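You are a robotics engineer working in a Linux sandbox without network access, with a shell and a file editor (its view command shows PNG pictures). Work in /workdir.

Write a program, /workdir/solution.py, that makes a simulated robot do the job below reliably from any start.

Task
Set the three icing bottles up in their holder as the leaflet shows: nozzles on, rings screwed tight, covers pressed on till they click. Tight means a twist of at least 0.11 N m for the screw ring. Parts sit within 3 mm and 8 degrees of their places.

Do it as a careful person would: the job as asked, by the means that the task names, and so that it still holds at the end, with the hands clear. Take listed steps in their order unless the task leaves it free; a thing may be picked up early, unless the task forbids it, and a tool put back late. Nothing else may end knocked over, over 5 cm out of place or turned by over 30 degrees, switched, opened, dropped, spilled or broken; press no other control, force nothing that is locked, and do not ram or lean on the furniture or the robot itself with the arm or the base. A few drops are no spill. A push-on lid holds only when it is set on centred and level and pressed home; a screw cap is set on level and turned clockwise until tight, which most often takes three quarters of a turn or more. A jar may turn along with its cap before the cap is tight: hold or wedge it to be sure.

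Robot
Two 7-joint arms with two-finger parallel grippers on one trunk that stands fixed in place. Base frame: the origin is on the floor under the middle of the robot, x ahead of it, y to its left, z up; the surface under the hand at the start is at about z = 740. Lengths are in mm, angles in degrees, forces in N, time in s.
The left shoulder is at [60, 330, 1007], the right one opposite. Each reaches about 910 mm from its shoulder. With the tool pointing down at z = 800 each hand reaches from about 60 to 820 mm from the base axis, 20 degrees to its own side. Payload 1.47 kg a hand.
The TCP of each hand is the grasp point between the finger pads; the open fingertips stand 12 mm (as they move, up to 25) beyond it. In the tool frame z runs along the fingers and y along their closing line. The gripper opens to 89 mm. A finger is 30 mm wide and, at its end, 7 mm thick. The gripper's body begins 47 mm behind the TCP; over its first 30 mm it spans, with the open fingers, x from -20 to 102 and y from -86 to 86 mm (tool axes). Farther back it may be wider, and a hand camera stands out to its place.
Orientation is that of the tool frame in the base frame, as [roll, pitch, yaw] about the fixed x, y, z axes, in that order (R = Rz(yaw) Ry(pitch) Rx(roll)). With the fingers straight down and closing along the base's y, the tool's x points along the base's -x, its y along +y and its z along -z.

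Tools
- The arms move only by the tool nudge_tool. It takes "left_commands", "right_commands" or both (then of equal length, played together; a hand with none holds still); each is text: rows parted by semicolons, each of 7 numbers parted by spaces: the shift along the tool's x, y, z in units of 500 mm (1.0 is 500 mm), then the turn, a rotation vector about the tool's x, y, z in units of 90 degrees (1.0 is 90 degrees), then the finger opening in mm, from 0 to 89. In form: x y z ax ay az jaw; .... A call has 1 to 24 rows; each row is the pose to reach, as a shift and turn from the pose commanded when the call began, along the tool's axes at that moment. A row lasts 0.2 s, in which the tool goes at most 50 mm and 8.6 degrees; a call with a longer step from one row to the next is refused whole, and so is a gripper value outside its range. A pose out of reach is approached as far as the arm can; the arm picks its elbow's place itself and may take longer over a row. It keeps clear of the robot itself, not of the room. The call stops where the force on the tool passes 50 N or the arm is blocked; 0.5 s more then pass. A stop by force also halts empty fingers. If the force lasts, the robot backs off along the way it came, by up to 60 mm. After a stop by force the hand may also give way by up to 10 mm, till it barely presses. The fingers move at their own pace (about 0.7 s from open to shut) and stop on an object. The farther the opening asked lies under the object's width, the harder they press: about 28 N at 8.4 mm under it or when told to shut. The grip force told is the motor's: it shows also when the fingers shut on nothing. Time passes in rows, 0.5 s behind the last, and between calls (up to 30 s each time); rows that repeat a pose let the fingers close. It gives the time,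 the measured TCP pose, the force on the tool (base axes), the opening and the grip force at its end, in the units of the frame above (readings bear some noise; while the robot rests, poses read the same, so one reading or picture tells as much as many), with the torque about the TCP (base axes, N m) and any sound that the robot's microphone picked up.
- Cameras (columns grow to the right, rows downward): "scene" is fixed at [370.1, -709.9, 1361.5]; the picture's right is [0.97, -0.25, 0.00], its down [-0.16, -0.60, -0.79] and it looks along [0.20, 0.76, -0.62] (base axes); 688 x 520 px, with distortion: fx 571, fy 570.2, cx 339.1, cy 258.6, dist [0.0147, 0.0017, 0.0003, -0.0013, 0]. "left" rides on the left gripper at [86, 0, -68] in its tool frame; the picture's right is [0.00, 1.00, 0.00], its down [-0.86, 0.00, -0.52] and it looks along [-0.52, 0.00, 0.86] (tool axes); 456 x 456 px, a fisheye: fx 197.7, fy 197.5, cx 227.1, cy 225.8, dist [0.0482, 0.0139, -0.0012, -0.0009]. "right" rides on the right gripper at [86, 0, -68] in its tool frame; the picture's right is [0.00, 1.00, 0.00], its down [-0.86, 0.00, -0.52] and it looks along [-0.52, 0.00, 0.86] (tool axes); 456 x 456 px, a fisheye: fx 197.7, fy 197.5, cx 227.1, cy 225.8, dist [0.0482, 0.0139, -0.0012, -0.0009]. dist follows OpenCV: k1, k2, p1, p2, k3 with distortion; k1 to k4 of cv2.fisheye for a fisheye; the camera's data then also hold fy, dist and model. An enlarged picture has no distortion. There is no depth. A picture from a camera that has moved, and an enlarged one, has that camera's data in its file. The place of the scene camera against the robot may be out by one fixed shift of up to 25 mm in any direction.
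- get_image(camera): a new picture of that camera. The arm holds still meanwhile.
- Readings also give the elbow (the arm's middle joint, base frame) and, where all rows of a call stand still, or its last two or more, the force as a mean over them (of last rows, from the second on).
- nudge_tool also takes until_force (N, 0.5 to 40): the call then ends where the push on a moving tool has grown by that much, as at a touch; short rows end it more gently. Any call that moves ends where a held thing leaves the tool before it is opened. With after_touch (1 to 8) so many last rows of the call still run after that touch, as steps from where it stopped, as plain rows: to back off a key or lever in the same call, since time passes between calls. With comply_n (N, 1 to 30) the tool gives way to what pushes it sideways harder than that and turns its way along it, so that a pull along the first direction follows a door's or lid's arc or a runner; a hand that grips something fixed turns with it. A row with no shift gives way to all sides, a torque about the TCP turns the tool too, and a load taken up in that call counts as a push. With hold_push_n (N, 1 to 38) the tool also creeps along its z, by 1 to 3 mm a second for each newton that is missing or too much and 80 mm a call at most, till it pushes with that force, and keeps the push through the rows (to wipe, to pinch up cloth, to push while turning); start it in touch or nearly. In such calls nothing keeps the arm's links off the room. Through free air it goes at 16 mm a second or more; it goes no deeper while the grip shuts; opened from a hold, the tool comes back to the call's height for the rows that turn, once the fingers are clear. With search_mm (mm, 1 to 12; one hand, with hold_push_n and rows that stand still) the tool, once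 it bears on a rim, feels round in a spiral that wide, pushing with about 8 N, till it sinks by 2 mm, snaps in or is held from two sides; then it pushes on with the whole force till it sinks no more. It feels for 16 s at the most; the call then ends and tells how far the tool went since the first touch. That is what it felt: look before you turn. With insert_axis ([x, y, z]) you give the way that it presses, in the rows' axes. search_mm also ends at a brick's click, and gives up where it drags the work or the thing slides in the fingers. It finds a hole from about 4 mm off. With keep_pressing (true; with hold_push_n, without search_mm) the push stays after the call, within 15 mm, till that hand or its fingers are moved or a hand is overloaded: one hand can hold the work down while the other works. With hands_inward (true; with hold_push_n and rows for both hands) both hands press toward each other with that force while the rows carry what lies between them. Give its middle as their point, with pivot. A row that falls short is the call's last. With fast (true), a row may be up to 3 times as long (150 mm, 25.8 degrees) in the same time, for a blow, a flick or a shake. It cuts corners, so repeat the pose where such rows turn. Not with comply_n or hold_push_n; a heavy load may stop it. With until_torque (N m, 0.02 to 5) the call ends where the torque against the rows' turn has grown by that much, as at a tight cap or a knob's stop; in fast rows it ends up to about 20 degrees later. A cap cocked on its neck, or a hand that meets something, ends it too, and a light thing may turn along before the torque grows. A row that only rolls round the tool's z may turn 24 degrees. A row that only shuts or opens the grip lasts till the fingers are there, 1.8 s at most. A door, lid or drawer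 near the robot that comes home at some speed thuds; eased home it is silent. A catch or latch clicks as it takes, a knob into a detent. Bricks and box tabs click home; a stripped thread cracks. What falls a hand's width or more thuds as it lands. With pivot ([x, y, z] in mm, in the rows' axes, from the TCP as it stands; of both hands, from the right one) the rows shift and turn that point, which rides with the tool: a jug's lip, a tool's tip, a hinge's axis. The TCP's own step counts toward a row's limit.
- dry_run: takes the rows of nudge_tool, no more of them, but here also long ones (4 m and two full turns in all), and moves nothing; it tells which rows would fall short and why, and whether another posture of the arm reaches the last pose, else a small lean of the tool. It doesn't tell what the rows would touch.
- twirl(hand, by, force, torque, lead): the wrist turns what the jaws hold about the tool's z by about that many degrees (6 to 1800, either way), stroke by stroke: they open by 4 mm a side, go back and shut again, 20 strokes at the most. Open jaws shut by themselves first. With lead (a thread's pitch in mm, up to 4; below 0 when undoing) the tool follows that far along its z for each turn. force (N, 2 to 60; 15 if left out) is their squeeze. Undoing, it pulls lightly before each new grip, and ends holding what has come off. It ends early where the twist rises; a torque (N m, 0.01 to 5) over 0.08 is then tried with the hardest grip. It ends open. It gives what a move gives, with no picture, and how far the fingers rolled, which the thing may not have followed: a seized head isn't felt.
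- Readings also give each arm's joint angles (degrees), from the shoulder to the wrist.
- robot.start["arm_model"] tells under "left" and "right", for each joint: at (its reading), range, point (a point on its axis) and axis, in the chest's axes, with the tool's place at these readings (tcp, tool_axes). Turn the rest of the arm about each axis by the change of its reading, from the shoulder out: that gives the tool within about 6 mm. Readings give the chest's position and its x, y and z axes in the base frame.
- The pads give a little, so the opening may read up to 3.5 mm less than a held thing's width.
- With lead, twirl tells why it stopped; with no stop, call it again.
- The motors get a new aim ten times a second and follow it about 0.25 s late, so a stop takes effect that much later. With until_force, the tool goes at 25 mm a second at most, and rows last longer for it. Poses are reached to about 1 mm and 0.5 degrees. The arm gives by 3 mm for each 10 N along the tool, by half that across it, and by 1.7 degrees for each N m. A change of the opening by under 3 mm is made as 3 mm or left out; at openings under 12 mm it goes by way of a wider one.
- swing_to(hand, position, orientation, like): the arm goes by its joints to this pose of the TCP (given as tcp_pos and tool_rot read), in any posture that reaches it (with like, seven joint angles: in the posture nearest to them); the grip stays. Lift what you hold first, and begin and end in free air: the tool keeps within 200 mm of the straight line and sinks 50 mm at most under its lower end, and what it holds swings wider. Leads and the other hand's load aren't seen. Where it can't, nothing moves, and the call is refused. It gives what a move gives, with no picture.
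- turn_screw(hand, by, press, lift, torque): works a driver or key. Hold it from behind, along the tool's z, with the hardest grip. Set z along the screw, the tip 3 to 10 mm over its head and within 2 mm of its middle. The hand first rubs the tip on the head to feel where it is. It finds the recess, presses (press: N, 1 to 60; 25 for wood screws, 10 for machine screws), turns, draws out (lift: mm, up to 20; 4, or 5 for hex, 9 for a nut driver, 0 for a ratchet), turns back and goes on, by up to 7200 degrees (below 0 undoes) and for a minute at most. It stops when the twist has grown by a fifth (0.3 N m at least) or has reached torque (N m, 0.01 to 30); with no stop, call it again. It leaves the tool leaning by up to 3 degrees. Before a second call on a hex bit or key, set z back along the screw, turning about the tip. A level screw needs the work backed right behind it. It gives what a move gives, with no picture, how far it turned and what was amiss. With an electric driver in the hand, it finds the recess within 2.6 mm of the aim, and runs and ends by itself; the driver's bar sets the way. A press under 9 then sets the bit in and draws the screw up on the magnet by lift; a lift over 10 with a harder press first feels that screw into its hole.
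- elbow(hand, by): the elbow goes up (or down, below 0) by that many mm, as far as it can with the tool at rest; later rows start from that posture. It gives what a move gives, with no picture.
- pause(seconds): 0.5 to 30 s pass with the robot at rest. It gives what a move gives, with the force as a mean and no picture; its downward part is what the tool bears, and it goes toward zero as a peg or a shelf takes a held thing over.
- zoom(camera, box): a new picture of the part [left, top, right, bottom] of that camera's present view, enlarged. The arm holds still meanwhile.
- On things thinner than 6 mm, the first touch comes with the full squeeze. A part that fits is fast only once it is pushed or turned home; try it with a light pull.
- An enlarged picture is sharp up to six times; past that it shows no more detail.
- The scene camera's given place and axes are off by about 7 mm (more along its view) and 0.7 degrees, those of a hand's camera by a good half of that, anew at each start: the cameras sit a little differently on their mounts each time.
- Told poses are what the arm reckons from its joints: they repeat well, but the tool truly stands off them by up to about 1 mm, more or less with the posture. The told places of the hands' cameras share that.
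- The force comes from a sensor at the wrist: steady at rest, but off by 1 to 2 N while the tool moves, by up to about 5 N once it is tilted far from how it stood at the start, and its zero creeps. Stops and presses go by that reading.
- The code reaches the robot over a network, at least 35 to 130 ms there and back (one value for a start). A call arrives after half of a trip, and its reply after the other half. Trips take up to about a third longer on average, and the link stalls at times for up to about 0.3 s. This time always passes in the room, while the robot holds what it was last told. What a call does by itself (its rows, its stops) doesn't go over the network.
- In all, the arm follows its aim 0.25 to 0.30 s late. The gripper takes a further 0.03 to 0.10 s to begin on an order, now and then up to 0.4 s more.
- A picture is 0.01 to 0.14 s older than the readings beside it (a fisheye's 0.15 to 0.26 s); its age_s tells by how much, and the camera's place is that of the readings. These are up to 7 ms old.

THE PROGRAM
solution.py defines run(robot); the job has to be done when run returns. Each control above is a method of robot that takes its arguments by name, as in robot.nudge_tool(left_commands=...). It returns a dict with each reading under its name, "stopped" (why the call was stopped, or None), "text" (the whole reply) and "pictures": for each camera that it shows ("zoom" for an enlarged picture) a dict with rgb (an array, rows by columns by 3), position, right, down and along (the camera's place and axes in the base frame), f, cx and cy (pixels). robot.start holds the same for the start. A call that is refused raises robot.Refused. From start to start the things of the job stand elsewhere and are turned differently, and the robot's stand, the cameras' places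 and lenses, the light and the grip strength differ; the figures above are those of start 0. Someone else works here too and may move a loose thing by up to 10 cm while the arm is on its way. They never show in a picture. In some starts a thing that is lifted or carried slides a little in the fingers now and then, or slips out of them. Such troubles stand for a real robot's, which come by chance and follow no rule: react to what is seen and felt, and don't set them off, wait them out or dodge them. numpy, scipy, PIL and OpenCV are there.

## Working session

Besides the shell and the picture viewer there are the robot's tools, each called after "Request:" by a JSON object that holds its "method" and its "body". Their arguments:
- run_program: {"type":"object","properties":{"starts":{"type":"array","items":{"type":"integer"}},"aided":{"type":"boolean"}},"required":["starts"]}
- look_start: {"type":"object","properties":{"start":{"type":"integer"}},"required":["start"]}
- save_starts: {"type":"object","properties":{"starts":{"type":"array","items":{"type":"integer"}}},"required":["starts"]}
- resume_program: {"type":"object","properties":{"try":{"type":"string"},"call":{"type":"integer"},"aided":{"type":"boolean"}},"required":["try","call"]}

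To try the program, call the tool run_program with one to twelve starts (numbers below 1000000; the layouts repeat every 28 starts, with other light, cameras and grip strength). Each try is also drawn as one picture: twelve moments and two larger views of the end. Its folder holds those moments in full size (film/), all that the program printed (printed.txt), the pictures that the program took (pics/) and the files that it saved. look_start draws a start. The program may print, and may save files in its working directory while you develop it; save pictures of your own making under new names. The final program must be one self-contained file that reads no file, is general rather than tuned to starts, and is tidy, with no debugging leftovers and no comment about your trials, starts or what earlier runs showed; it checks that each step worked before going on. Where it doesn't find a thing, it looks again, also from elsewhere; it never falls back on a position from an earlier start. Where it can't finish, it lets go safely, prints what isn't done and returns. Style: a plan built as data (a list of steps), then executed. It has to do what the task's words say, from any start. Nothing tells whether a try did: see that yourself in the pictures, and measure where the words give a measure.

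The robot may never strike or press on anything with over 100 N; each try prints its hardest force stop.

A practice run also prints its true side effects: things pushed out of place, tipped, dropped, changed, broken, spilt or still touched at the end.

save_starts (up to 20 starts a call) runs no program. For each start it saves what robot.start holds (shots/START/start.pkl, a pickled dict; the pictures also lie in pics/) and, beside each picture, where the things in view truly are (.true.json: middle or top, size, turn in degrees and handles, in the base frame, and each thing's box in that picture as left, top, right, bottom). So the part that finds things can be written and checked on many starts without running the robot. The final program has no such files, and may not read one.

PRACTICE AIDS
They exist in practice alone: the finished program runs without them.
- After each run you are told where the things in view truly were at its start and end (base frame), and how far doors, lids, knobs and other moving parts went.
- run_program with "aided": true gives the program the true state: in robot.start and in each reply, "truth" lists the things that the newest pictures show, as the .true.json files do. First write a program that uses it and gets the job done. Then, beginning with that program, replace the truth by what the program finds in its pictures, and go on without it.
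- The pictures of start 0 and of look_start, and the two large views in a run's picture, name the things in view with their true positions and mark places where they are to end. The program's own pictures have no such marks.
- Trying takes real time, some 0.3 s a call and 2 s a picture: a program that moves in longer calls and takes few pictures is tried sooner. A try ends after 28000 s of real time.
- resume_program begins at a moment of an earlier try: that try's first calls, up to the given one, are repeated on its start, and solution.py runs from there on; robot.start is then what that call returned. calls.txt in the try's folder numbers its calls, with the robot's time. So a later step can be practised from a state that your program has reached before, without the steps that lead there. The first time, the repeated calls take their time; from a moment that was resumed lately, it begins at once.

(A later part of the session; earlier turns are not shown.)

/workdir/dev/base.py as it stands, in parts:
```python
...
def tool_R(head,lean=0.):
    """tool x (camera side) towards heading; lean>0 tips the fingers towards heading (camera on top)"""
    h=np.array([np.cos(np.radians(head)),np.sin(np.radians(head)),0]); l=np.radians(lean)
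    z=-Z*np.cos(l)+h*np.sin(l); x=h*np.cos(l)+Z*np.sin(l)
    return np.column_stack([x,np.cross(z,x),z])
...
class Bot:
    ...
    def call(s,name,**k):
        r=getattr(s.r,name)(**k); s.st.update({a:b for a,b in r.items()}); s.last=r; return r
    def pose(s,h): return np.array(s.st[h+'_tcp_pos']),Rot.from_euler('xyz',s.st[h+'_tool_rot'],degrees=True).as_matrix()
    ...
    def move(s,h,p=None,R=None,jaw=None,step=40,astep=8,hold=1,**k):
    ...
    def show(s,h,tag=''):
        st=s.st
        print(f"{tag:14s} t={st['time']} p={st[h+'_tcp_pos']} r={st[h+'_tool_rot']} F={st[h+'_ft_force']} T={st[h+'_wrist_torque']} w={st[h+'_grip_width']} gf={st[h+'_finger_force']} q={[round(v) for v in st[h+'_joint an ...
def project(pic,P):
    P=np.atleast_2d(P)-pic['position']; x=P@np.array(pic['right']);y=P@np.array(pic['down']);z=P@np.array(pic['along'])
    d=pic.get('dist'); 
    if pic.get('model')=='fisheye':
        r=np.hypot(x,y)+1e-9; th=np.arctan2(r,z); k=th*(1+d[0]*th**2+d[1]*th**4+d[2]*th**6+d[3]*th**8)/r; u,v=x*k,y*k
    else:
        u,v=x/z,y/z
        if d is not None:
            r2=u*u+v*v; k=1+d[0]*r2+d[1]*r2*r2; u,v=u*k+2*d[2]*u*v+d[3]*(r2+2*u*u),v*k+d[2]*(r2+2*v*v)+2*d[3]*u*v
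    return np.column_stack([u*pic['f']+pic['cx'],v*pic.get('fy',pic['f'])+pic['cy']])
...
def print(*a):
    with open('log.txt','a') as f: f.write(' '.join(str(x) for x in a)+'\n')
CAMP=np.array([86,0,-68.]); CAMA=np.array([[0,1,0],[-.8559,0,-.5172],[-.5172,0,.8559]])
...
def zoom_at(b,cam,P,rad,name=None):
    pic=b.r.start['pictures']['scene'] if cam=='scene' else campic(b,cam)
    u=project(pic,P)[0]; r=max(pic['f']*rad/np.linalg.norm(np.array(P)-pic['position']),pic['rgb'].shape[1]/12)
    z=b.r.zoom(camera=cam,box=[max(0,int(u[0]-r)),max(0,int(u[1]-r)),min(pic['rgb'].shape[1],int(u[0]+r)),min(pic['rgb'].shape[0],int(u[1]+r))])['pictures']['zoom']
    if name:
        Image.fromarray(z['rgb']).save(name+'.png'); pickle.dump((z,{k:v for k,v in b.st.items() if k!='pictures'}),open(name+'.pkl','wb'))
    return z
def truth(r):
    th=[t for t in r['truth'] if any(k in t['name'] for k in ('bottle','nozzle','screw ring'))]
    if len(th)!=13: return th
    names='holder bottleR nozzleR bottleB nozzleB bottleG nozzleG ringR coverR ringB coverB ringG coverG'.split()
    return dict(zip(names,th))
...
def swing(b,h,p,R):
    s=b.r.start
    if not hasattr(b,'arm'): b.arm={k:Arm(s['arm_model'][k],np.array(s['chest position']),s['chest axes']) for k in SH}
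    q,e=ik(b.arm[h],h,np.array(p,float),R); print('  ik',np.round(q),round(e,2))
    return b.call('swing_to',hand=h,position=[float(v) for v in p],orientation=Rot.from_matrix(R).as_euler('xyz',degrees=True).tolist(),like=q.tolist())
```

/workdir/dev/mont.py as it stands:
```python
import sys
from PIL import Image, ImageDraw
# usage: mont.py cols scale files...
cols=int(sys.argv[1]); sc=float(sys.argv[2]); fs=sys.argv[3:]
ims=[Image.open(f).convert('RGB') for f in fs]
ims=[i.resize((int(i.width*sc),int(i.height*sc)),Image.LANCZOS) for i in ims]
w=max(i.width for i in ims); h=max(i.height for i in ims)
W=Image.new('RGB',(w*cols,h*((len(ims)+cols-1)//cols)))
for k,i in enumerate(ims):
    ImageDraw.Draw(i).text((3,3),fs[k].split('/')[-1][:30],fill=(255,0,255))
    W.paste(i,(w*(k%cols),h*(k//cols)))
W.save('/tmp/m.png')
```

```bash
cd /workdir; d=$(ls -d runs/* | tail -1); echo $d; cut -c1-200 $d/log.txt; ls $d/*.png
```

```text
runs/006_start0
  ik [ 11.  -1.  -0. 130.  70.  63.  59.] 0.0
               t=4.7 p=[480.7, -67.5, 988.9] r=[-179.8, 59.0, -89.6] F=[0.7, -0.1, 0.1] T=[0.0, 0.04, 0.08] w=88.7 gf=0.1 q=[21, -1, -10, 130, 70, 63, 59] stop=None
  ik [ 31.   4.   0. 113.  -0.  63.  31.] 0.0
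               t=9.1 p=[480.1, 80.0, 960.0] r=[-179.9, -0.1, -0.1] F=[0.0, 0.1, -0.3] T=[-0.02, -0.01, 0.0] w=88.7 gf=0.1 q=[35, 4, -5, 113, 0, 63, 30] stop=None
               t=12.7 p=[479.8, 79.7, 960.0] r=[-179.9, 0.3, 90.3] F=[0.0, 0.3, 0.0] T=[-0.05, 0.0, 0.0] w=88.7 gf=0.0 q=[37, 4, -6, 113, 1, 62, 120] stop=None
jaw89          t=14.3 p=[479.8, 79.7, 960.0] r=[-179.9, 0.3, 90.2] F=[0.1, 0.3, 0.2] T=[-0.05, 0.02, 0.0] w=88.7 gf=0.1 q=[37, 4, -6, 113, 1, 62, 120] stop=None
jaw60          t=16.3 p=[479.8, 79.7, 960.0] r=[-179.9, 0.3, 90.2] F=[0.3, 0.3, 0.4] T=[-0.06, 0.04, 0.0] w=60.0 gf=0.0 q=[37, 4, -6, 113, 1, 62, 120] stop=None
jaw0           t=18.8 p=[479.8, 79.6, 960.0] r=[-179.9, 0.3, 90.2] F=[0.1, 0.2, 0.0] T=[-0.03, 0.03, 0.0] w=0.0 gf=22.6 q=[37, 4, -6, 113, 1, 62, 120] stop=None
bottleG        t=23.6 p=[358.7, 26.7, 812.3] r=[179.9, 0.3, 0.1] F=[0.2, 0.1, 0.4] T=[-0.02, 0.02, 0.01] w=69.9 gf=0.0 q=[42, 7, 3, 137, 0, 36, 46] stop=None
bottleG shut   t=25.4 p=[358.7, 26.7, 812.4] r=[179.9, 0.2, 0.1] F=[-0.1, 0.0, 0.5] T=[-0.02, 0.01, 0.0] w=43.5 gf=28.0 q=[42, 7, 3, 137, 0, 36, 46] stop=None
bottleG up     t=30.3 p=[480.6, 79.6, 960.6] r=[179.8, 0.1, 89.6] F=[0.0, 0.0, -1.4] T=[-0.02, 0.0, 0.0] w=43.5 gf=28.1 q=[32, 4, -1, 113, 0, 62, 120] stop=None
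nozzleB        t=41.5 p=[470.2, 100.1, 772.5] r=[-179.9, 0.2, -0.3] F=[0.1, 0.2, 0.1] T=[-0.04, 0.0, 0.0] w=69.9 gf=0.1 q=[32, 19, -2, 128, 1, 33, 28] stop=None
nozzleB shut   t=42.9 p=[470.3, 100.4, 772.2] r=[-179.9, 0.1, -0.3] F=[-0.2, 0.1, 0.1] T=[-0.03, -0.04, -0.01] w=21.3 gf=28.1 q=[32, 19, -2, 128, 1, 33, 28] stop=None
nozzleB up     t=47.8 p=[480.2, 80.7, 959.3] r=[179.9, 0.1, 89.8] F=[-0.1, 0.4, 0.2] T=[-0.08, -0.02, -0.01] w=21.3 gf=27.9 q=[34, 4, -3, 114, 0, 62, 120] stop=None
nozzleB tilt   t=50.4 p=[480.0, 80.2, 959.8] r=[179.8, 49.8, 90.0] F=[0.1, -0.7, 1.0] T=[0.18, 0.01, -0.01] w=21.3 gf=28.2 q=[26, -1, -12, 130, 62, 56, 64] stop=None
nozzleG        t=61.8 p=[516.4, 226.9, 771.1] r=[-179.8, 0.0, 0.0] F=[-0.2, 0.2, 0.2] T=[-0.04, -0.04, -0.02] w=69.9 gf=0.1 q=[24, 19, -12, 129, 7, 32, 8] stop=None
nozzleG shut   t=63.0 p=[516.3, 227.0, 771.2] r=[-179.8, 0.0, 0.0] F=[-0.2, 0.1, 0.3] T=[-0.04, -0.03, -0.01] w=21.7 gf=28.1 q=[24, 19, -12, 129, 7, 32, 8] stop=None
nozzleG up     t=67.9 p=[480.2, 80.7, 960.4] r=[-179.6, 0.0, 89.9] F=[-0.5, 0.2, 0.0] T=[-0.03, -0.08, 0.0] w=21.7 gf=27.9 q=[36, 4, -6, 113, 1, 63, 120] stop=None
nozzleR        t=80.0 p=[422.6, -55.3, 834.3] r=[176.7, -0.1, 2.3] F=[-0.4, 8.3, 9.0] T=[-1.71, -0.14, 0.08] w=69.5 gf=0.1 q=[44, 19, 2, 116, 2, 42, 47] stop=None
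nozzleR shut   t=81.5 p=[421.6, -54.4, 833.6] r=[177.2, -0.3, 2.4] F=[-0.9, 8.1, 7.9] T=[-1.51, -0.24, 0.06] w=0.0 gf=17.4 q=[44, 19, 2, 116, 1, 42, 48] stop=None
nozzleR up     t=86.0 p=[483.9, 79.4, 964.5] r=[-179.7, -0.7, 89.9] F=[-0.2, -0.1, 0.0] T=[0.01, -0.03, 0.0] w=0.0 gf=17.3 q=[41, 5, -10, 111, 0, 64, 120] stop=None
ringG          t=96.0 p=[442.5, -130.7, 842.1] r=[174.0, 3.8, 3.8] F=[9.0, 15.5, 5.3] T=[-1.97, 1.34, -0.4] w=69.9 gf=0.1 q=[44, 31, 5, 97, 6, 50, 49] stop=None
ringG shut     t=97.4 p=[442.8, -131.0, 842.3] r=[173.9, 3.8, 3.6] F=[9.4, 15.0, 4.9] T=[-1.91, 1.39, -0.42] w=0.0 gf=21.8 q=[44, 31, 5, 97, 6, 50, 49] stop=None
ringG up       t=101.3 p=[464.4, 63.4, 971.0] r=[178.3, -3.3, 89.8] F=[0.0, 0.1, 0.1] T=[-0.02, -0.01, 0.0] w=0.0 gf=21.8 q=[47, 3, -13, 113, -3, 65, 126] stop=None
ringG tilt     t=104.1 p=[480.7, 79.6, 960.1] r=[-179.8, 49.9, 90.1] F=[0.0, -0.7, 1.1] T=[0.19, -0.01, -0.01] w=0.0 gf=21.9 q=[38, -1, -25, 130, 62, 57, 64] stop=None
coverG         t=116.9 p=[445.4, -149.1, 790.4] r=[-176.5, -2.5, -84.0] F=[2.1, 1.3, -0.1] T=[-0.12, 0.15, -0.04] w=69.9 gf=0.1 q=[51, 37, 1, 96, -3, 43, -30] stop=None
coverG shut    t=118.3 p=[445.1, -151.8, 797.7] r=[-175.3, -2.9, -85.0] F=[0.9, 2.8, 7.8] T=[-0.6, 0.12, -0.05] w=0.0 gf=22.4 q=[51, 36, 1, 96, -4, 42, -30] stop=None
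coverG up      t=125.0 p=[480.6, 79.3, 960.4] r=[-179.8, 0.8, 89.9] F=[-0.5, 0.0, 0.1] T=[-0.01, -0.09, 0.0] w=0.0 gf=20.4 q=[51, 4, -21, 113, 3, 62, 119] stop=None
coverG tilt    t=128.8 p=[479.7, 79.7, 960.2] r=[-179.9, -0.1, -0.1] F=[-0.1, -0.1, -0.1] T=[0.01, -0.02, 0.0] w=0.0 gf=20.3 q=[46, 4, -16, 113, 1, 63, 30] stop=None
coverG tilt    t=132.2 p=[479.8, 80.1, 959.9] r=[-179.8, -0.1, -90.0] F=[0.0, 0.1, 0.1] T=[-0.03, 0.0, 0.01] w=0.0 gf=20.3 q=[42, 4, -11, 114, 1, 62, -60] stop=None
runs/006_start0/bottleG_own.png
runs/006_start0/bottleG_side.png
runs/006_start0/bottleG_side2.png
runs/006_start0/coverG_b.png
runs/006_start0/coverG_c.png
runs/006_start0/coverG_own.png
runs/006_start0/coverG_pre.png
runs/006_start0/coverG_side.png
runs/006_start0/film.png
runs/006_start0/g_front0.png
runs/006_start0/g_front60.png
runs/006_start0/g_front89.png
runs/006_start0/g_side.png
runs/006_start0/g_side2.png
runs/006_start0/nozzleB_own.png
runs/006_start0/nozzleB_side.png
runs/006_start0/nozzleB_under.png
runs/006_start0/nozzleG_own.png
runs/006_start0/nozzleG_side.png
runs/006_start0/nozzleR_own.png
runs/006_start0/nozzleR_side.png
runs/006_start0/ringG_own.png
runs/006_start0/ringG_side.png
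runs/006_start0/ringG_under.png
```

```bash
cd /workdir; cat > dev/grid.py <<'E'
import sys,pickle,numpy as np,cv2
sys.path.insert(0,'/workdir/dev')
from base import *
def rect(name,half,scale,cz=0,step=10):
    z,st=pickle.load(open(name+'.pkl','rb')); p=np.array(st['left_tcp_pos'])
    n=int(2*half*scale); u=(np.arange(n)/scale-half)
    X,Y=np.meshgrid(u,-u+cz)
    P=p+X.reshape(-1,1)*np.array([1,0,0])+Y.reshape(-1,1)*Z
    uv=project(z,P).reshape(n,n,2).astype(np.float32)
    im=cv2.remap(z['rgb'],uv[...,0],uv[...,1],cv2.INTER_CUBIC)
    im=(255*(im/255.)**.6).astype(np.uint8)
    ov=im.copy()
    for k in range(-300,301,step):
        x=int(round((k+half)*scale)); y=int(round((half-k+cz)*scale))
        cv2.line(ov,(x,0),(x,n),(255,0,255) if k else (255,255,0),1); cv2.line(ov,(0,y),(n,y),(255,0,255) if k else (255,255,0),1)
    im=cv2.addWeighted(im,.7,ov,.3,0)
    for k in range(-300,301,step*2):
        x=int(round((k+half)*scale)); y=int(round((half-k+cz)*scale))
        cv2.putText(im,str(k),(x-8,12),0,.35,(255,255,0));cv2.putText(im,str(k),(0,y+3),0,.35,(255,255,0))
    return im
E
python3 - <<'E'
import sys; sys.path.insert(0,'/workdir/dev')
from grid import *
d='/workdir/runs/006_start0/'
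a=np.hstack([rect(d+'g_side',150,2.2,90),rect(d+'g_front89',110,3,60),rect(d+'g_front0',110,3,60)])
b=np.hstack([rect(d+'bottleG_side',66,5,-22,5),rect(d+'nozzleB_side',33,10,-10,5),rect(d+'nozzleG_side',33,10,-10,5)])
Image.fromarray(np.vstack([a,b])).save('/tmp/m.png')
E
```

```text
(no output)
```

View /tmp/m.png

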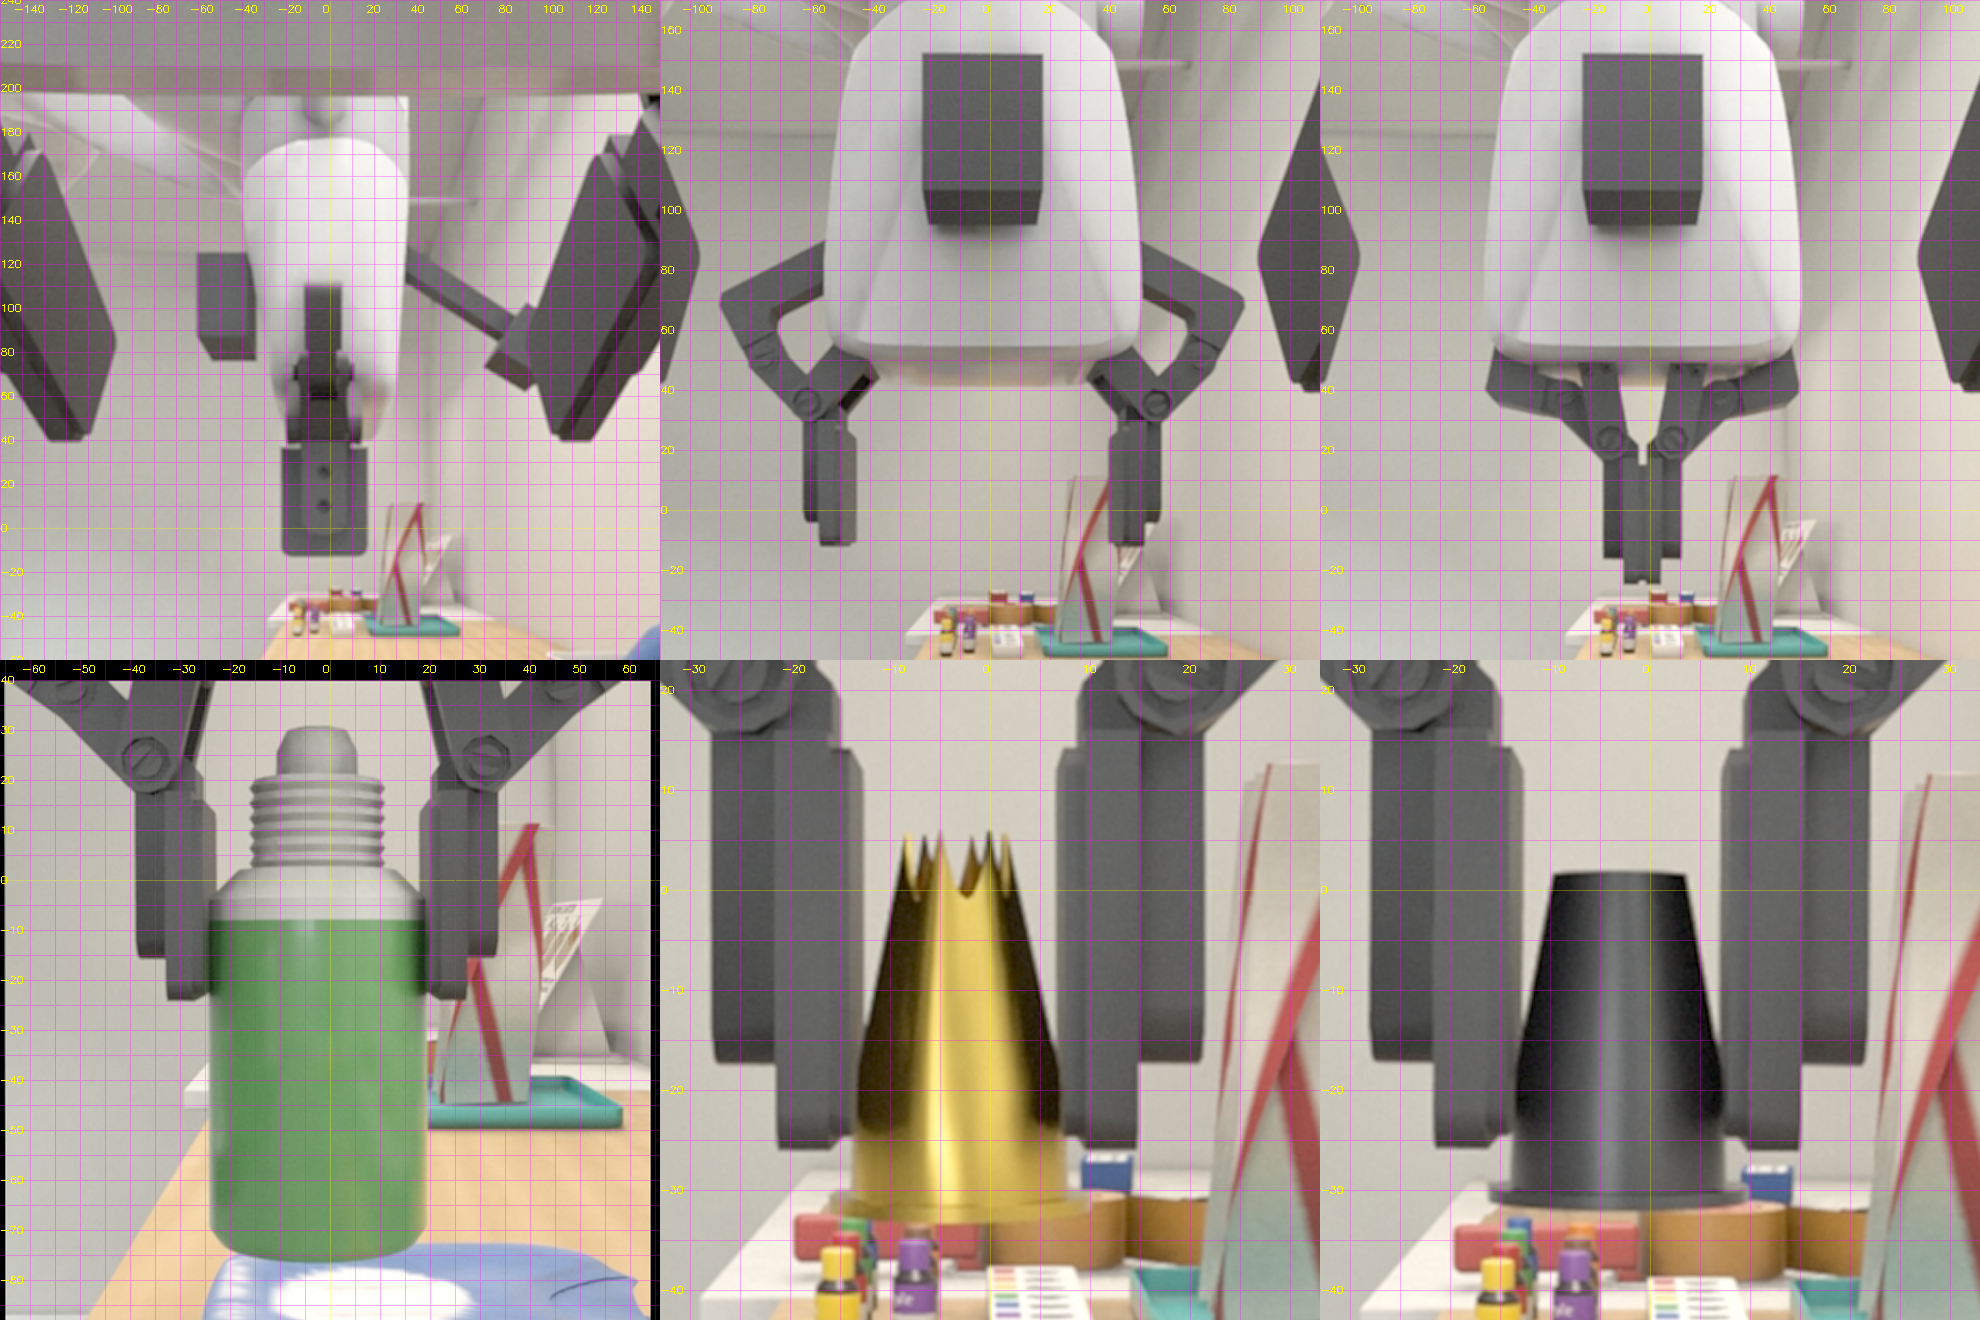

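```bash
cd /workdir
python3 - <<'E'
import sys,json; sys.path.insert(0,'/workdir/dev')
from grid import *
d='/workdir/runs/003_start1/pics/'
z=json.load(open(d+'010_zoom.json')); rgb=np.array(Image.open(d+'010_zoom.png').convert('RGB')); z['position']=np.array(z['position'])
sc=6
u=np.arange(-140*sc,140*sc)/sc; v=np.arange(-55*sc,55*sc)/sc
U,V=np.meshgrid(u,v)
P=np.array([648,-85,770.])+U.reshape(-1,1)*np.array([0,-1,0])+V.reshape(-1,1)*np.array([-1,0,0])
uv=project(z,P).reshape(len(v),len(u),2).astype(np.float32)
im=cv2.remap(rgb,uv[...,0],uv[...,1],cv2.INTER_CUBIC); ov=im.copy()
for k in range(-140,141,10):
    cv2.line(ov,((k+140)*sc,0),((k+140)*sc,999),(255,0,255),1); cv2.putText(im,str(k),((k+140)*sc,12),0,.35,(0,0,0))
for k in range(-50,51,10):
    cv2.line(ov,(0,(k+55)*sc),(9999,(k+55)*sc),(255,0,255),1); cv2.putText(im,str(k),(0,(k+55)*sc),0,.35,(0,0,0))
Image.fromarray(cv2.addWeighted(im,.7,ov,.3,0)).save('/tmp/m.png'); print(z)
E
```

```text
(no output)
```

View /tmp/m.png

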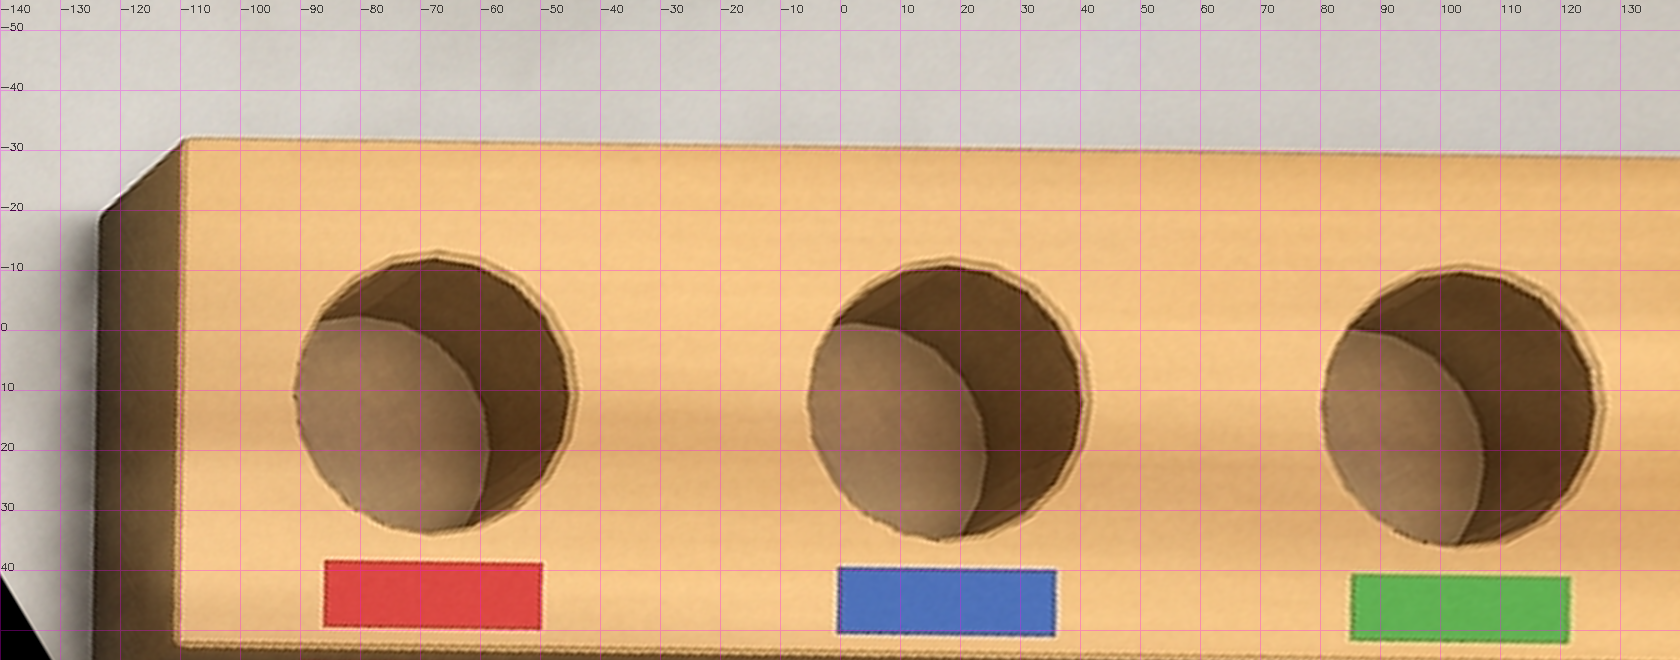

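```bash
cd /workdir; cat > dev/e3.py <<'E'
def run(robot):
    b=Bot(robot); T=truth(robot.start); h='right'
    H=np.array(T['holder']['centre']); a=np.radians(T['holder']['yaw']); H=H+85*np.array([np.cos(a),np.sin(a),0])
    def at(z): return np.array([H[0],H[1],z])
    Rr=tool_R(90,-59)
    swing(b,'left',np.array([602,190,885.])-Rr@CAMP,Rr); b.show('left')
    swing(b,h,[400,-100,950],tool_R(0)); b.show(h)
    def grab(n,z,R):
        c=np.array(T[n]['centre']); c[2]=z
        b.move(h,[c[0],c[1],920],R,jaw=70,step=50,hold=0); b.move(h,c,R,hold=0);  b.move(h,jaw=0,hold=0); b.show(h,n+' shut'); b.move(h,[c[0],c[1],930],step=50,hold=0)
    R=tool_R(-90)
    grab('bottleG',812,tool_R(-45))
    b.move(h,at(870),R,hold=0); b.move(h,at(848),R); b.show(h,'above')
    zoom_at(b,h,at(772),45,'bottle_own')
    b.move(h,at(808),R,until_force=8,hold=0); b.show(h,'bottle in')
    b.move(h,jaw=70,hold=0); b.move(h,at(930),hold=0)
    grab('nozzleR',772,R)
    b.move(h,at(900),R,hold=0); b.move(h,at(886),R); b.show(h,'above')
    zoom_at(b,'left',at(860),36,'nozzle_side'); zoom_at(b,h,at(848),36,'nozzle_own')
    b.move(h,at(860),R,until_force=4,hold=0); b.show(h,'nozzle in')
    b.move(h,jaw=60,hold=0); b.move(h,at(930),hold=0); zoom_at(b,'left',at(850),36,'nozzle_on')
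    grab('ringG',768,R)
    b.move(h,at(920),R,hold=0); b.move(h,at(905),R); b.show(h,'above')
    zoom_at(b,'left',at(885),36,'ring_side'); zoom_at(b,h,at(865),45,'ring_own')
    b.move(h,at(900),tool_R(-90,-40)); b.show(h); zoom_at(b,'left',at(885)+[0,10,0],36,'ring_under')
    b.move(h,at(905),R); b.move(h,at(872),R); zoom_at(b,h,at(840),36,'ring_own2')
    b.move(h,at(845),R,until_force=4,hold=0); b.show(h,'ring on'); zoom_at(b,'left',at(840),36,'ring_on')
    print('call count marker')
    p,R=b.pose(h)
    for i in range(8):
        R=b.pose(h)[1]@Rot.from_euler('z',20,degrees=True).as_matrix()
        if i==0: pass
        b.move(h,None,b.pose(h)[1]@Rot.from_euler('z',-8 if i==0 else 8,degrees=True).as_matrix(),hold_push_n=4,hold=0); b.show(h,'turn')
E
cat dev/base.py dev/e3.py > solution.py
```

```text
(no output)
```

Request:
{"method": "run_program", "body": {"starts": [0], "aided": true}}

```text
start 0: the program ran to its end; ended at 64 s after 47 calls; force stops 0; side effects: icing ring green is still touched; picture: runs/007_start0/film.png
truly, at the start (base frame, mm): bottle holder middle [583.0, -33.0, 755.0], turned -77.0 degrees; icing bottle middle [702.0, -19.0, 791.0], turned 134.0 degrees; round nozzle middle [406.0, -76.0, 758.0], turned -54.0 degrees; icing bottle middle [716.0, 154.0, 791.0], turned 59.0 degrees; star nozzle middle [470.0, 100.0, 759.0], turned -79.0 degrees; icing bottle middle [359.0, 27.0, 791.0], turned 150.0 degrees; grass nozzle middle [517.0, 227.0, 756.0], turned 128.0 degrees; screw ring middle [418.0, -331.0, 753.0], turned -176.0 degrees; nozzle cover middle [680.0, -254.0, 756.0], turned -167.0 degrees; screw ring middle [591.0, -225.0, 753.0], turned 128.0 degrees; nozzle cover middle [707.0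, -172.0, 756.0], turned 127.0 degrees; screw ring middle [430.0, -216.0, 753.0], turned 11.0 degrees; nozzle cover middle [456.0, -135.0, 756.0], turned 103.0 degrees; stitch wheel middle [518.0, -378.0, 763.0], turned -90.0 degrees; wavy wheel middle [608.0, -378.0, 763.0], turned -90.0 degrees; edge wheel middle [518.0, -462.0, 763.0], turned -90.0 degrees
truly, at the end (base frame, mm): bottle holder middle [583.0, -33.0, 755.0], turned -77.0 degrees; icing bottle middle [702.0, -19.0, 791.0], turned 134.0 degrees; round nozzle middle [602.0, -118.0, 856.0], turned -61.0 degrees; icing bottle middle [716.0, 154.0, 791.0], turned 59.0 degrees; star nozzle middle [470.0, 100.0, 759.0], turned -79.0 degrees; icing bottle middle [602.0, -117.0, 797.0], turned 99.0 degrees; grass nozzle middle [517.0, 227.0, 756.0], turned 128.0 degrees; screw ring middle [418.0, -331.0, 753.0], turned -176.0 degrees; nozzle cover middle [680.0, -254.0, 756.0], turned -167.0 degrees; screw ring middle [591.0, -225.0, 753.0], turned 128.0 degrees; nozzle cover middle [707.0, -172.0, 756.0], turned 127.0 degrees; screw ring middle [602.0, -117.0, 844.0], turned -38.0 degrees; nozzle cover middle [456.0, -135.0, 756.0], turned 103.0 degrees; wavy wheel middle [608.0, -378.0, 763.0], turned -90.0 degrees; piping leaflet middle [882.0, -35.0, 873.0], turned -90.0 degrees; stitch wheel middle [518.0, -378.0, 763.0], turned -90.0 degrees
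```

```bash
cd /workdir; d=$(ls -d runs/* | tail -1); echo $d; cut -c1-200 $d/log.txt; tail -12 $d/calls.txt; python3 dev/mont.py 5 0.87 $d/{bottle_own,nozzle_side,nozzle_own,nozzle_on,ring_side,ring_own,ring_under,ring_own2,ring_on}.png
```

```text
runs/007_start0
  ik [  4.  25.   3. 106.  68.  65.  56.] 0.0
               t=4.9 p=[602.2, 87.8, 923.2] r=[179.8, 58.9, 89.8] F=[0.5, -0.8, 1.1] T=[0.18, 0.03, -0.06] w=88.7 gf=0.0 q=[6, 25, 1, 106, 68, 66, 56] stop=None
  ik [ 34. -10.   0. 131.   0.  59.  34.] 0.0
               t=9.1 p=[400.2, -100.0, 950.0] r=[179.8, -0.1, 0.0] F=[0.3, -0.5, 0.0] T=[0.07, 0.04, 0.01] w=88.7 gf=0.0 q=[34, -10, 0, 131, 0, 59, 34] stop=None
bottleG shut   t=13.9 p=[358.3, 27.2, 811.8] r=[-179.9, 0.3, -44.9] F=[0.4, 0.2, -0.4] T=[-0.02, 0.05, 0.0] w=44.1 gf=27.9 q=[39, 13, 11, 129, -4, 38, 97] stop=None
above          t=18.6 p=[601.4, -115.8, 848.7] r=[-179.9, 0.0, -90.1] F=[0.1, 0.1, -1.2] T=[-0.01, 0.01, 0.0] w=44.1 gf=27.3 q=[24, 28, -3, 99, 2, 53, 110] stop=None
bottle in      t=21.2 p=[602.6, -115.7, 817.9] r=[-179.9, 0.1, -90.1] F=[-0.3, 0.2, 0.2] T=[0.0, 0.06, 0.0] w=44.1 gf=27.7 q=[24, 31, -3, 100, 2, 49, 110] stop=stopped in row 2 (right hand): the force
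nozzleR shut   t=28.7 p=[407.0, -75.7, 772.1] r=[-179.8, 0.1, -90.1] F=[0.0, -0.1, 0.0] T=[0.01, -0.01, 0.0] w=20.7 gf=27.3 q=[33, 13, 3, 138, -2, 29, 128] stop=None
above          t=33.8 p=[601.7, -115.6, 886.0] r=[179.9, 0.0, -90.1] F=[0.1, -0.5, -0.3] T=[0.07, 0.02, 0.0] w=20.7 gf=27.7 q=[23, 26, -2, 96, 1, 58, 111] stop=None
nozzle in      t=36.0 p=[602.5, -116.3, 869.8] r=[-180.0, 0.0, -90.1] F=[0.4, 0.0, 0.3] T=[0.01, 0.02, 0.0] w=20.7 gf=28.0 q=[23, 27, -2, 97, 1, 56, 111] stop=stopped in row 1 (right hand): the force 
ringG shut     t=44.2 p=[429.8, -215.2, 767.8] r=[180.0, 0.0, -89.6] F=[-0.3, 0.1, 0.0] T=[-0.01, -0.05, 0.01] w=37.6 gf=27.9 q=[21, 8, -3, 146, 1, 26, 106] stop=None
above          t=48.5 p=[602.3, -116.3, 906.2] r=[-179.9, 0.2, -90.1] F=[0.7, -0.1, -0.3] T=[0.02, 0.09, 0.0] w=37.6 gf=27.6 q=[22, 24, 0, 95, 0, 61, 111] stop=None
               t=50.8 p=[602.9, -116.4, 899.9] r=[-179.9, 40.1, -89.9] F=[0.6, 0.1, -0.3] T=[0.01, 0.06, 0.06] w=37.6 gf=27.4 q=[0, 23, 11, 106, 46, 54, 71] stop=None
ring on        t=55.5 p=[601.7, -115.2, 865.7] r=[-179.9, -0.2, -90.0] F=[0.3, -0.2, -0.1] T=[0.03, 0.04, 0.0] w=37.6 gf=28.3 q=[22, 27, 0, 97, 0, 55, 112] stop=stopped in row 1 (right hand): the forc
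call count marker
turn           t=56.7 p=[601.8, -115.8, 864.4] r=[179.7, 0.0, -81.9] F=[0.4, -0.5, -0.2] T=[0.07, 0.06, 0.01] w=37.6 gf=27.5 q=[21, 28, 1, 97, 0, 56, 104] stop=None
turn           t=57.7 p=[601.5, -115.4, 861.2] r=[179.7, 0.1, -89.8] F=[0.2, 0.1, -0.3] T=[0.06, 0.0, 0.01] w=37.6 gf=28.3 q=[22, 28, 0, 97, 0, 55, 111] stop=None
turn           t=58.7 p=[601.9, -115.0, 858.9] r=[-179.9, 0.2, -98.1] F=[0.4, 0.0, 2.1] T=[0.09, 0.12, 0.02] w=37.6 gf=28.1 q=[23, 28, -2, 98, 1, 54, 119] stop=None
turn           t=59.8 p=[602.0, -115.3, 858.8] r=[-179.9, 0.3, -105.7] F=[-0.2, 1.0, 3.2] T=[0.12, 0.11, 0.02] w=37.6 gf=27.8 q=[24, 28, -3, 98, 2, 54, 126] stop=None
turn           t=60.8 p=[601.9, -115.4, 858.8] r=[-179.9, 0.2, -113.8] F=[0.8, 0.1, 3.3] T=[0.15, 0.04, 0.03] w=37.6 gf=27.9 q=[26, 28, -5, 98, 3, 54, 134] stop=None
turn           t=61.7 p=[602.2, -115.5, 858.7] r=[-179.9, 0.2, -121.9] F=[0.0, 0.3, 4.3] T=[0.12, 0.01, 0.03] w=37.6 gf=27.7 q=[27, 28, -6, 98, 4, 54, 141] stop=None
turn           t=62.5 p=[602.5, -115.7, 858.4] r=[179.9, 0.1, -129.8] F=[0.2, -0.1, 3.7] T=[0.1, -0.08, 0.02] w=37.6 gf=27.7 q=[28, 28, -8, 98, 5, 54, 148] stop=None
turn           t=63.5 p=[602.5, -115.7, 858.4] r=[180.0, 0.0, -137.7] F=[-1.2, -0.8, 5.5] T=[0.12, 0.1, 0.02] w=37.6 gf=28.1 q=[29, 28, -9, 98, 5, 55, 156] stop=None
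36 54.1 s nudge_tool
37 54.2 s zoom
38 55.5 s nudge_tool
39 55.6 s zoom
40 56.7 s nudge_tool
41 57.7 s nudge_tool
42 58.7 s nudge_tool
43 59.8 s nudge_tool
44 60.8 s nudge_tool
45 61.7 s nudge_tool
46 62.5 s nudge_tool
47 63.5 s nudge_tool
```

View /tmp/m.png

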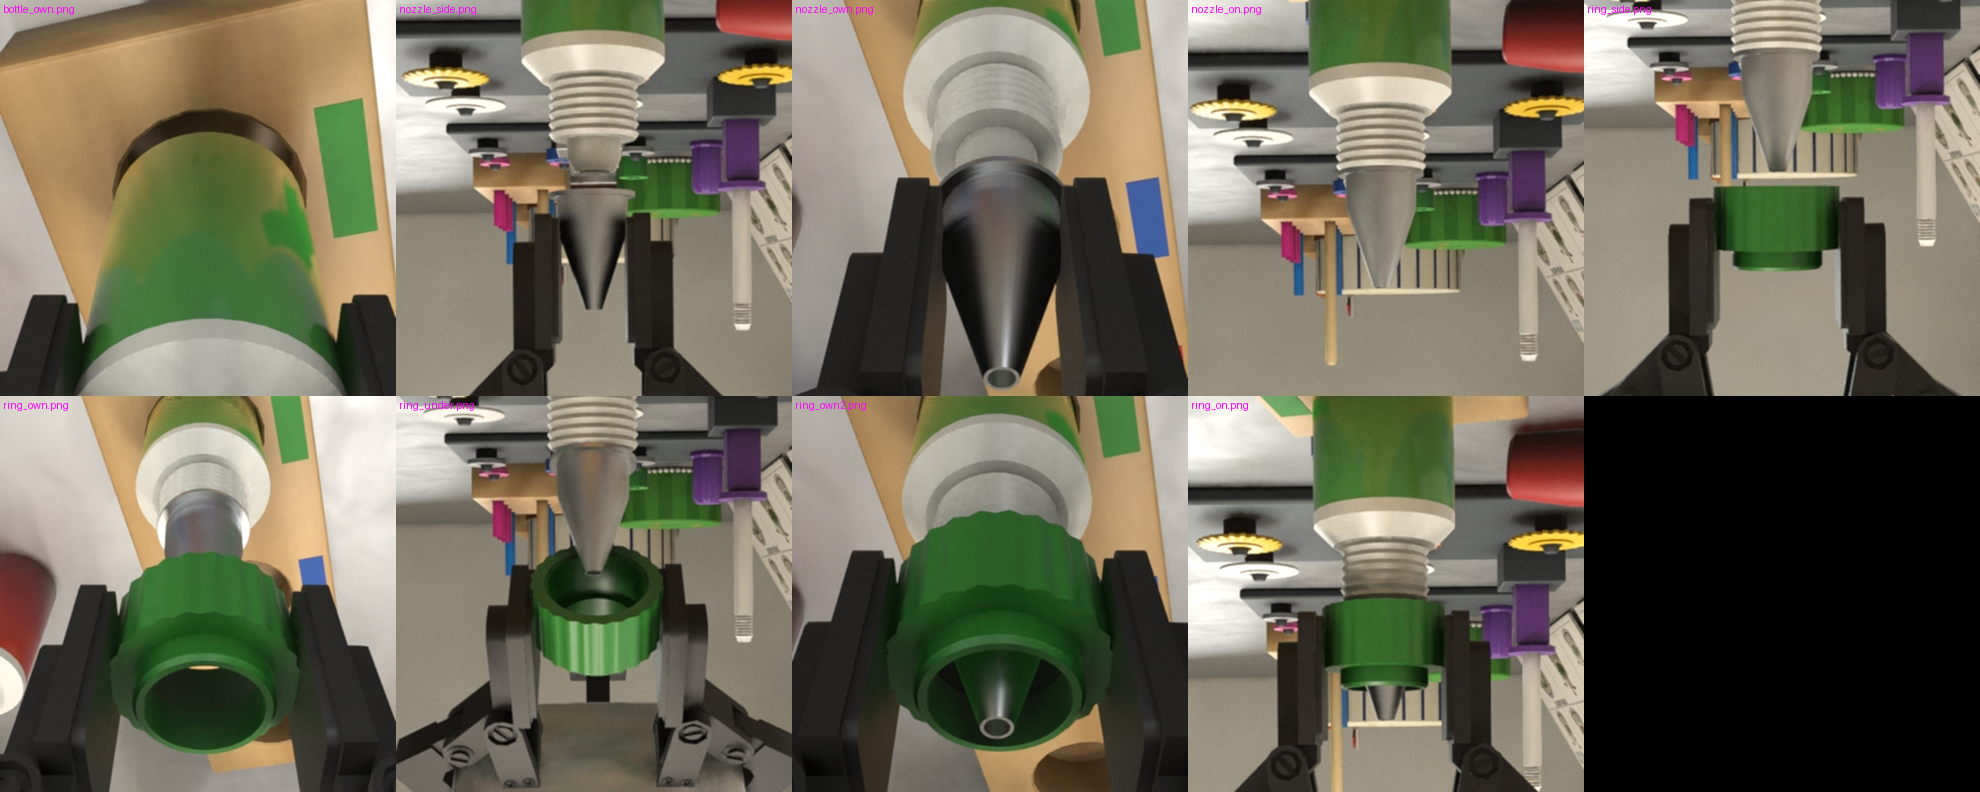

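```bash
cd /workdir; cat > dev/e4.py <<'E'
def extra(r): print('   >>',[(k,v) for k,v in r.items() if not k.startswith(('left_','right_','chest','text','truth','pictures','time'))])
def run(robot):
    b=Bot(robot); h='right'; b.jaw[h]=0
    def tr():
        r=robot.get_image(camera='scene'); print('   truth',[(t['name'],t['centre'],t['yaw'],t['tilt']) for t in r['truth'] if abs(t['centre'][0]-602)+abs(t['centre'][1]+116)<10 or 'holder' in t['name']])
    tr()
    for i in range(3):
        r=b.call('twirl',hand=h,by=200,force=20,torque=0.16,lead=3); b.show(h,'twirl'); extra(r); tr()
    b.move(h,jaw=50,hold=0)
    b.move(h,None,tool_R(60),astep=20); b.show(h)
    b.move(h,jaw=0,hold=0)
    for push in (10,20,30):
      for i in range(2):
        r=b.move(h,None,b.pose(h)[1]@Rot.from_euler('z',24,degrees=True).as_matrix(),hold_push_n=push,hold=0,keep_pressing=True); b.show(h,f'turn{push}'); extra(r)
      tr()
    b.move(h,jaw=60,hold=0); b.move(h,b.pose(h)[0]+[0,0,60])
E
cat dev/base.py dev/e4.py > solution.py
```

```text
(no output)
```

Request:
{"method": "resume_program", "body": {"try": "runs/007_start0", "call": 47, "aided": true}}

```text
start 0: the program ran to its end; ended at 143 s after 21 calls; force stops 0; side effects: none; picture: runs/008_start0/film.png
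truly, at the start (base frame, mm): bottle holder middle [583.0, -33.0, 755.0], turned -77.0 degrees; icing bottle middle [702.0, -19.0, 791.0], turned 134.0 degrees; round nozzle middle [406.0, -76.0, 758.0], turned -54.0 degrees; icing bottle middle [716.0, 154.0, 791.0], turned 59.0 degrees; star nozzle middle [470.0, 100.0, 759.0], turned -79.0 degrees; icing bottle middle [359.0, 27.0, 791.0], turned 150.0 degrees; grass nozzle middle [517.0, 227.0, 756.0], turned 128.0 degrees; screw ring middle [418.0, -331.0, 753.0], turned -176.0 degrees; nozzle cover middle [680.0, -254.0, 756.0], turned -167.0 degrees; screw ring middle [591.0, -225.0, 753.0], turned 128.0 degrees; nozzle cover middle [707.0, -172.0, 756.0], turned 127.0 degrees; screw ring middle [430.0, -216.0, 753.0], turned 11.0 degrees; nozzle cover middle [456.0, -135.0, 756.0], turned 103.0 degrees; stitch wheel middle [518.0, -378.0, 763.0], turned -90.0 degrees; wavy wheel middle [608.0, -378.0, 763.0], turned -90.0 degrees; edge wheel middle [518.0, -462.0, 763.0], turned -90.0 degrees
truly, at the end (base frame, mm): bottle holder middle [584.0, -33.0, 755.0], turned -77.0 degrees; icing bottle middle [702.0, -19.0, 791.0], turned 134.0 degrees; round nozzle middle [603.0, -116.0, 856.0], turned -123.0 degrees; icing bottle middle [716.0, 154.0, 791.0], turned 59.0 degrees; star nozzle middle [470.0, 100.0, 759.0], turned -79.0 degrees; icing bottle middle [603.0, -116.0, 797.0], turned 36.0 degrees; grass nozzle middle [517.0, 227.0, 756.0], turned 128.0 degrees; screw ring middle [418.0, -331.0, 753.0], turned -176.0 degrees; nozzle cover middle [680.0, -254.0, 756.0], turned -167.0 degrees; screw ring middle [591.0, -225.0, 753.0], turned 128.0 degrees; nozzle cover middle [707.0, -172.0, 756.0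], turned 127.0 degrees; screw ring middle [603.0, -116.0, 843.0], turned -62.0 degrees; nozzle cover middle [456.0, -135.0, 756.0], turned 103.0 degrees; wavy wheel middle [608.0, -378.0, 763.0], turned -90.0 degrees; piping leaflet middle [882.0, -35.0, 873.0], turned -90.0 degrees; stitch wheel middle [518.0, -378.0, 763.0], turned -90.0 degrees
```

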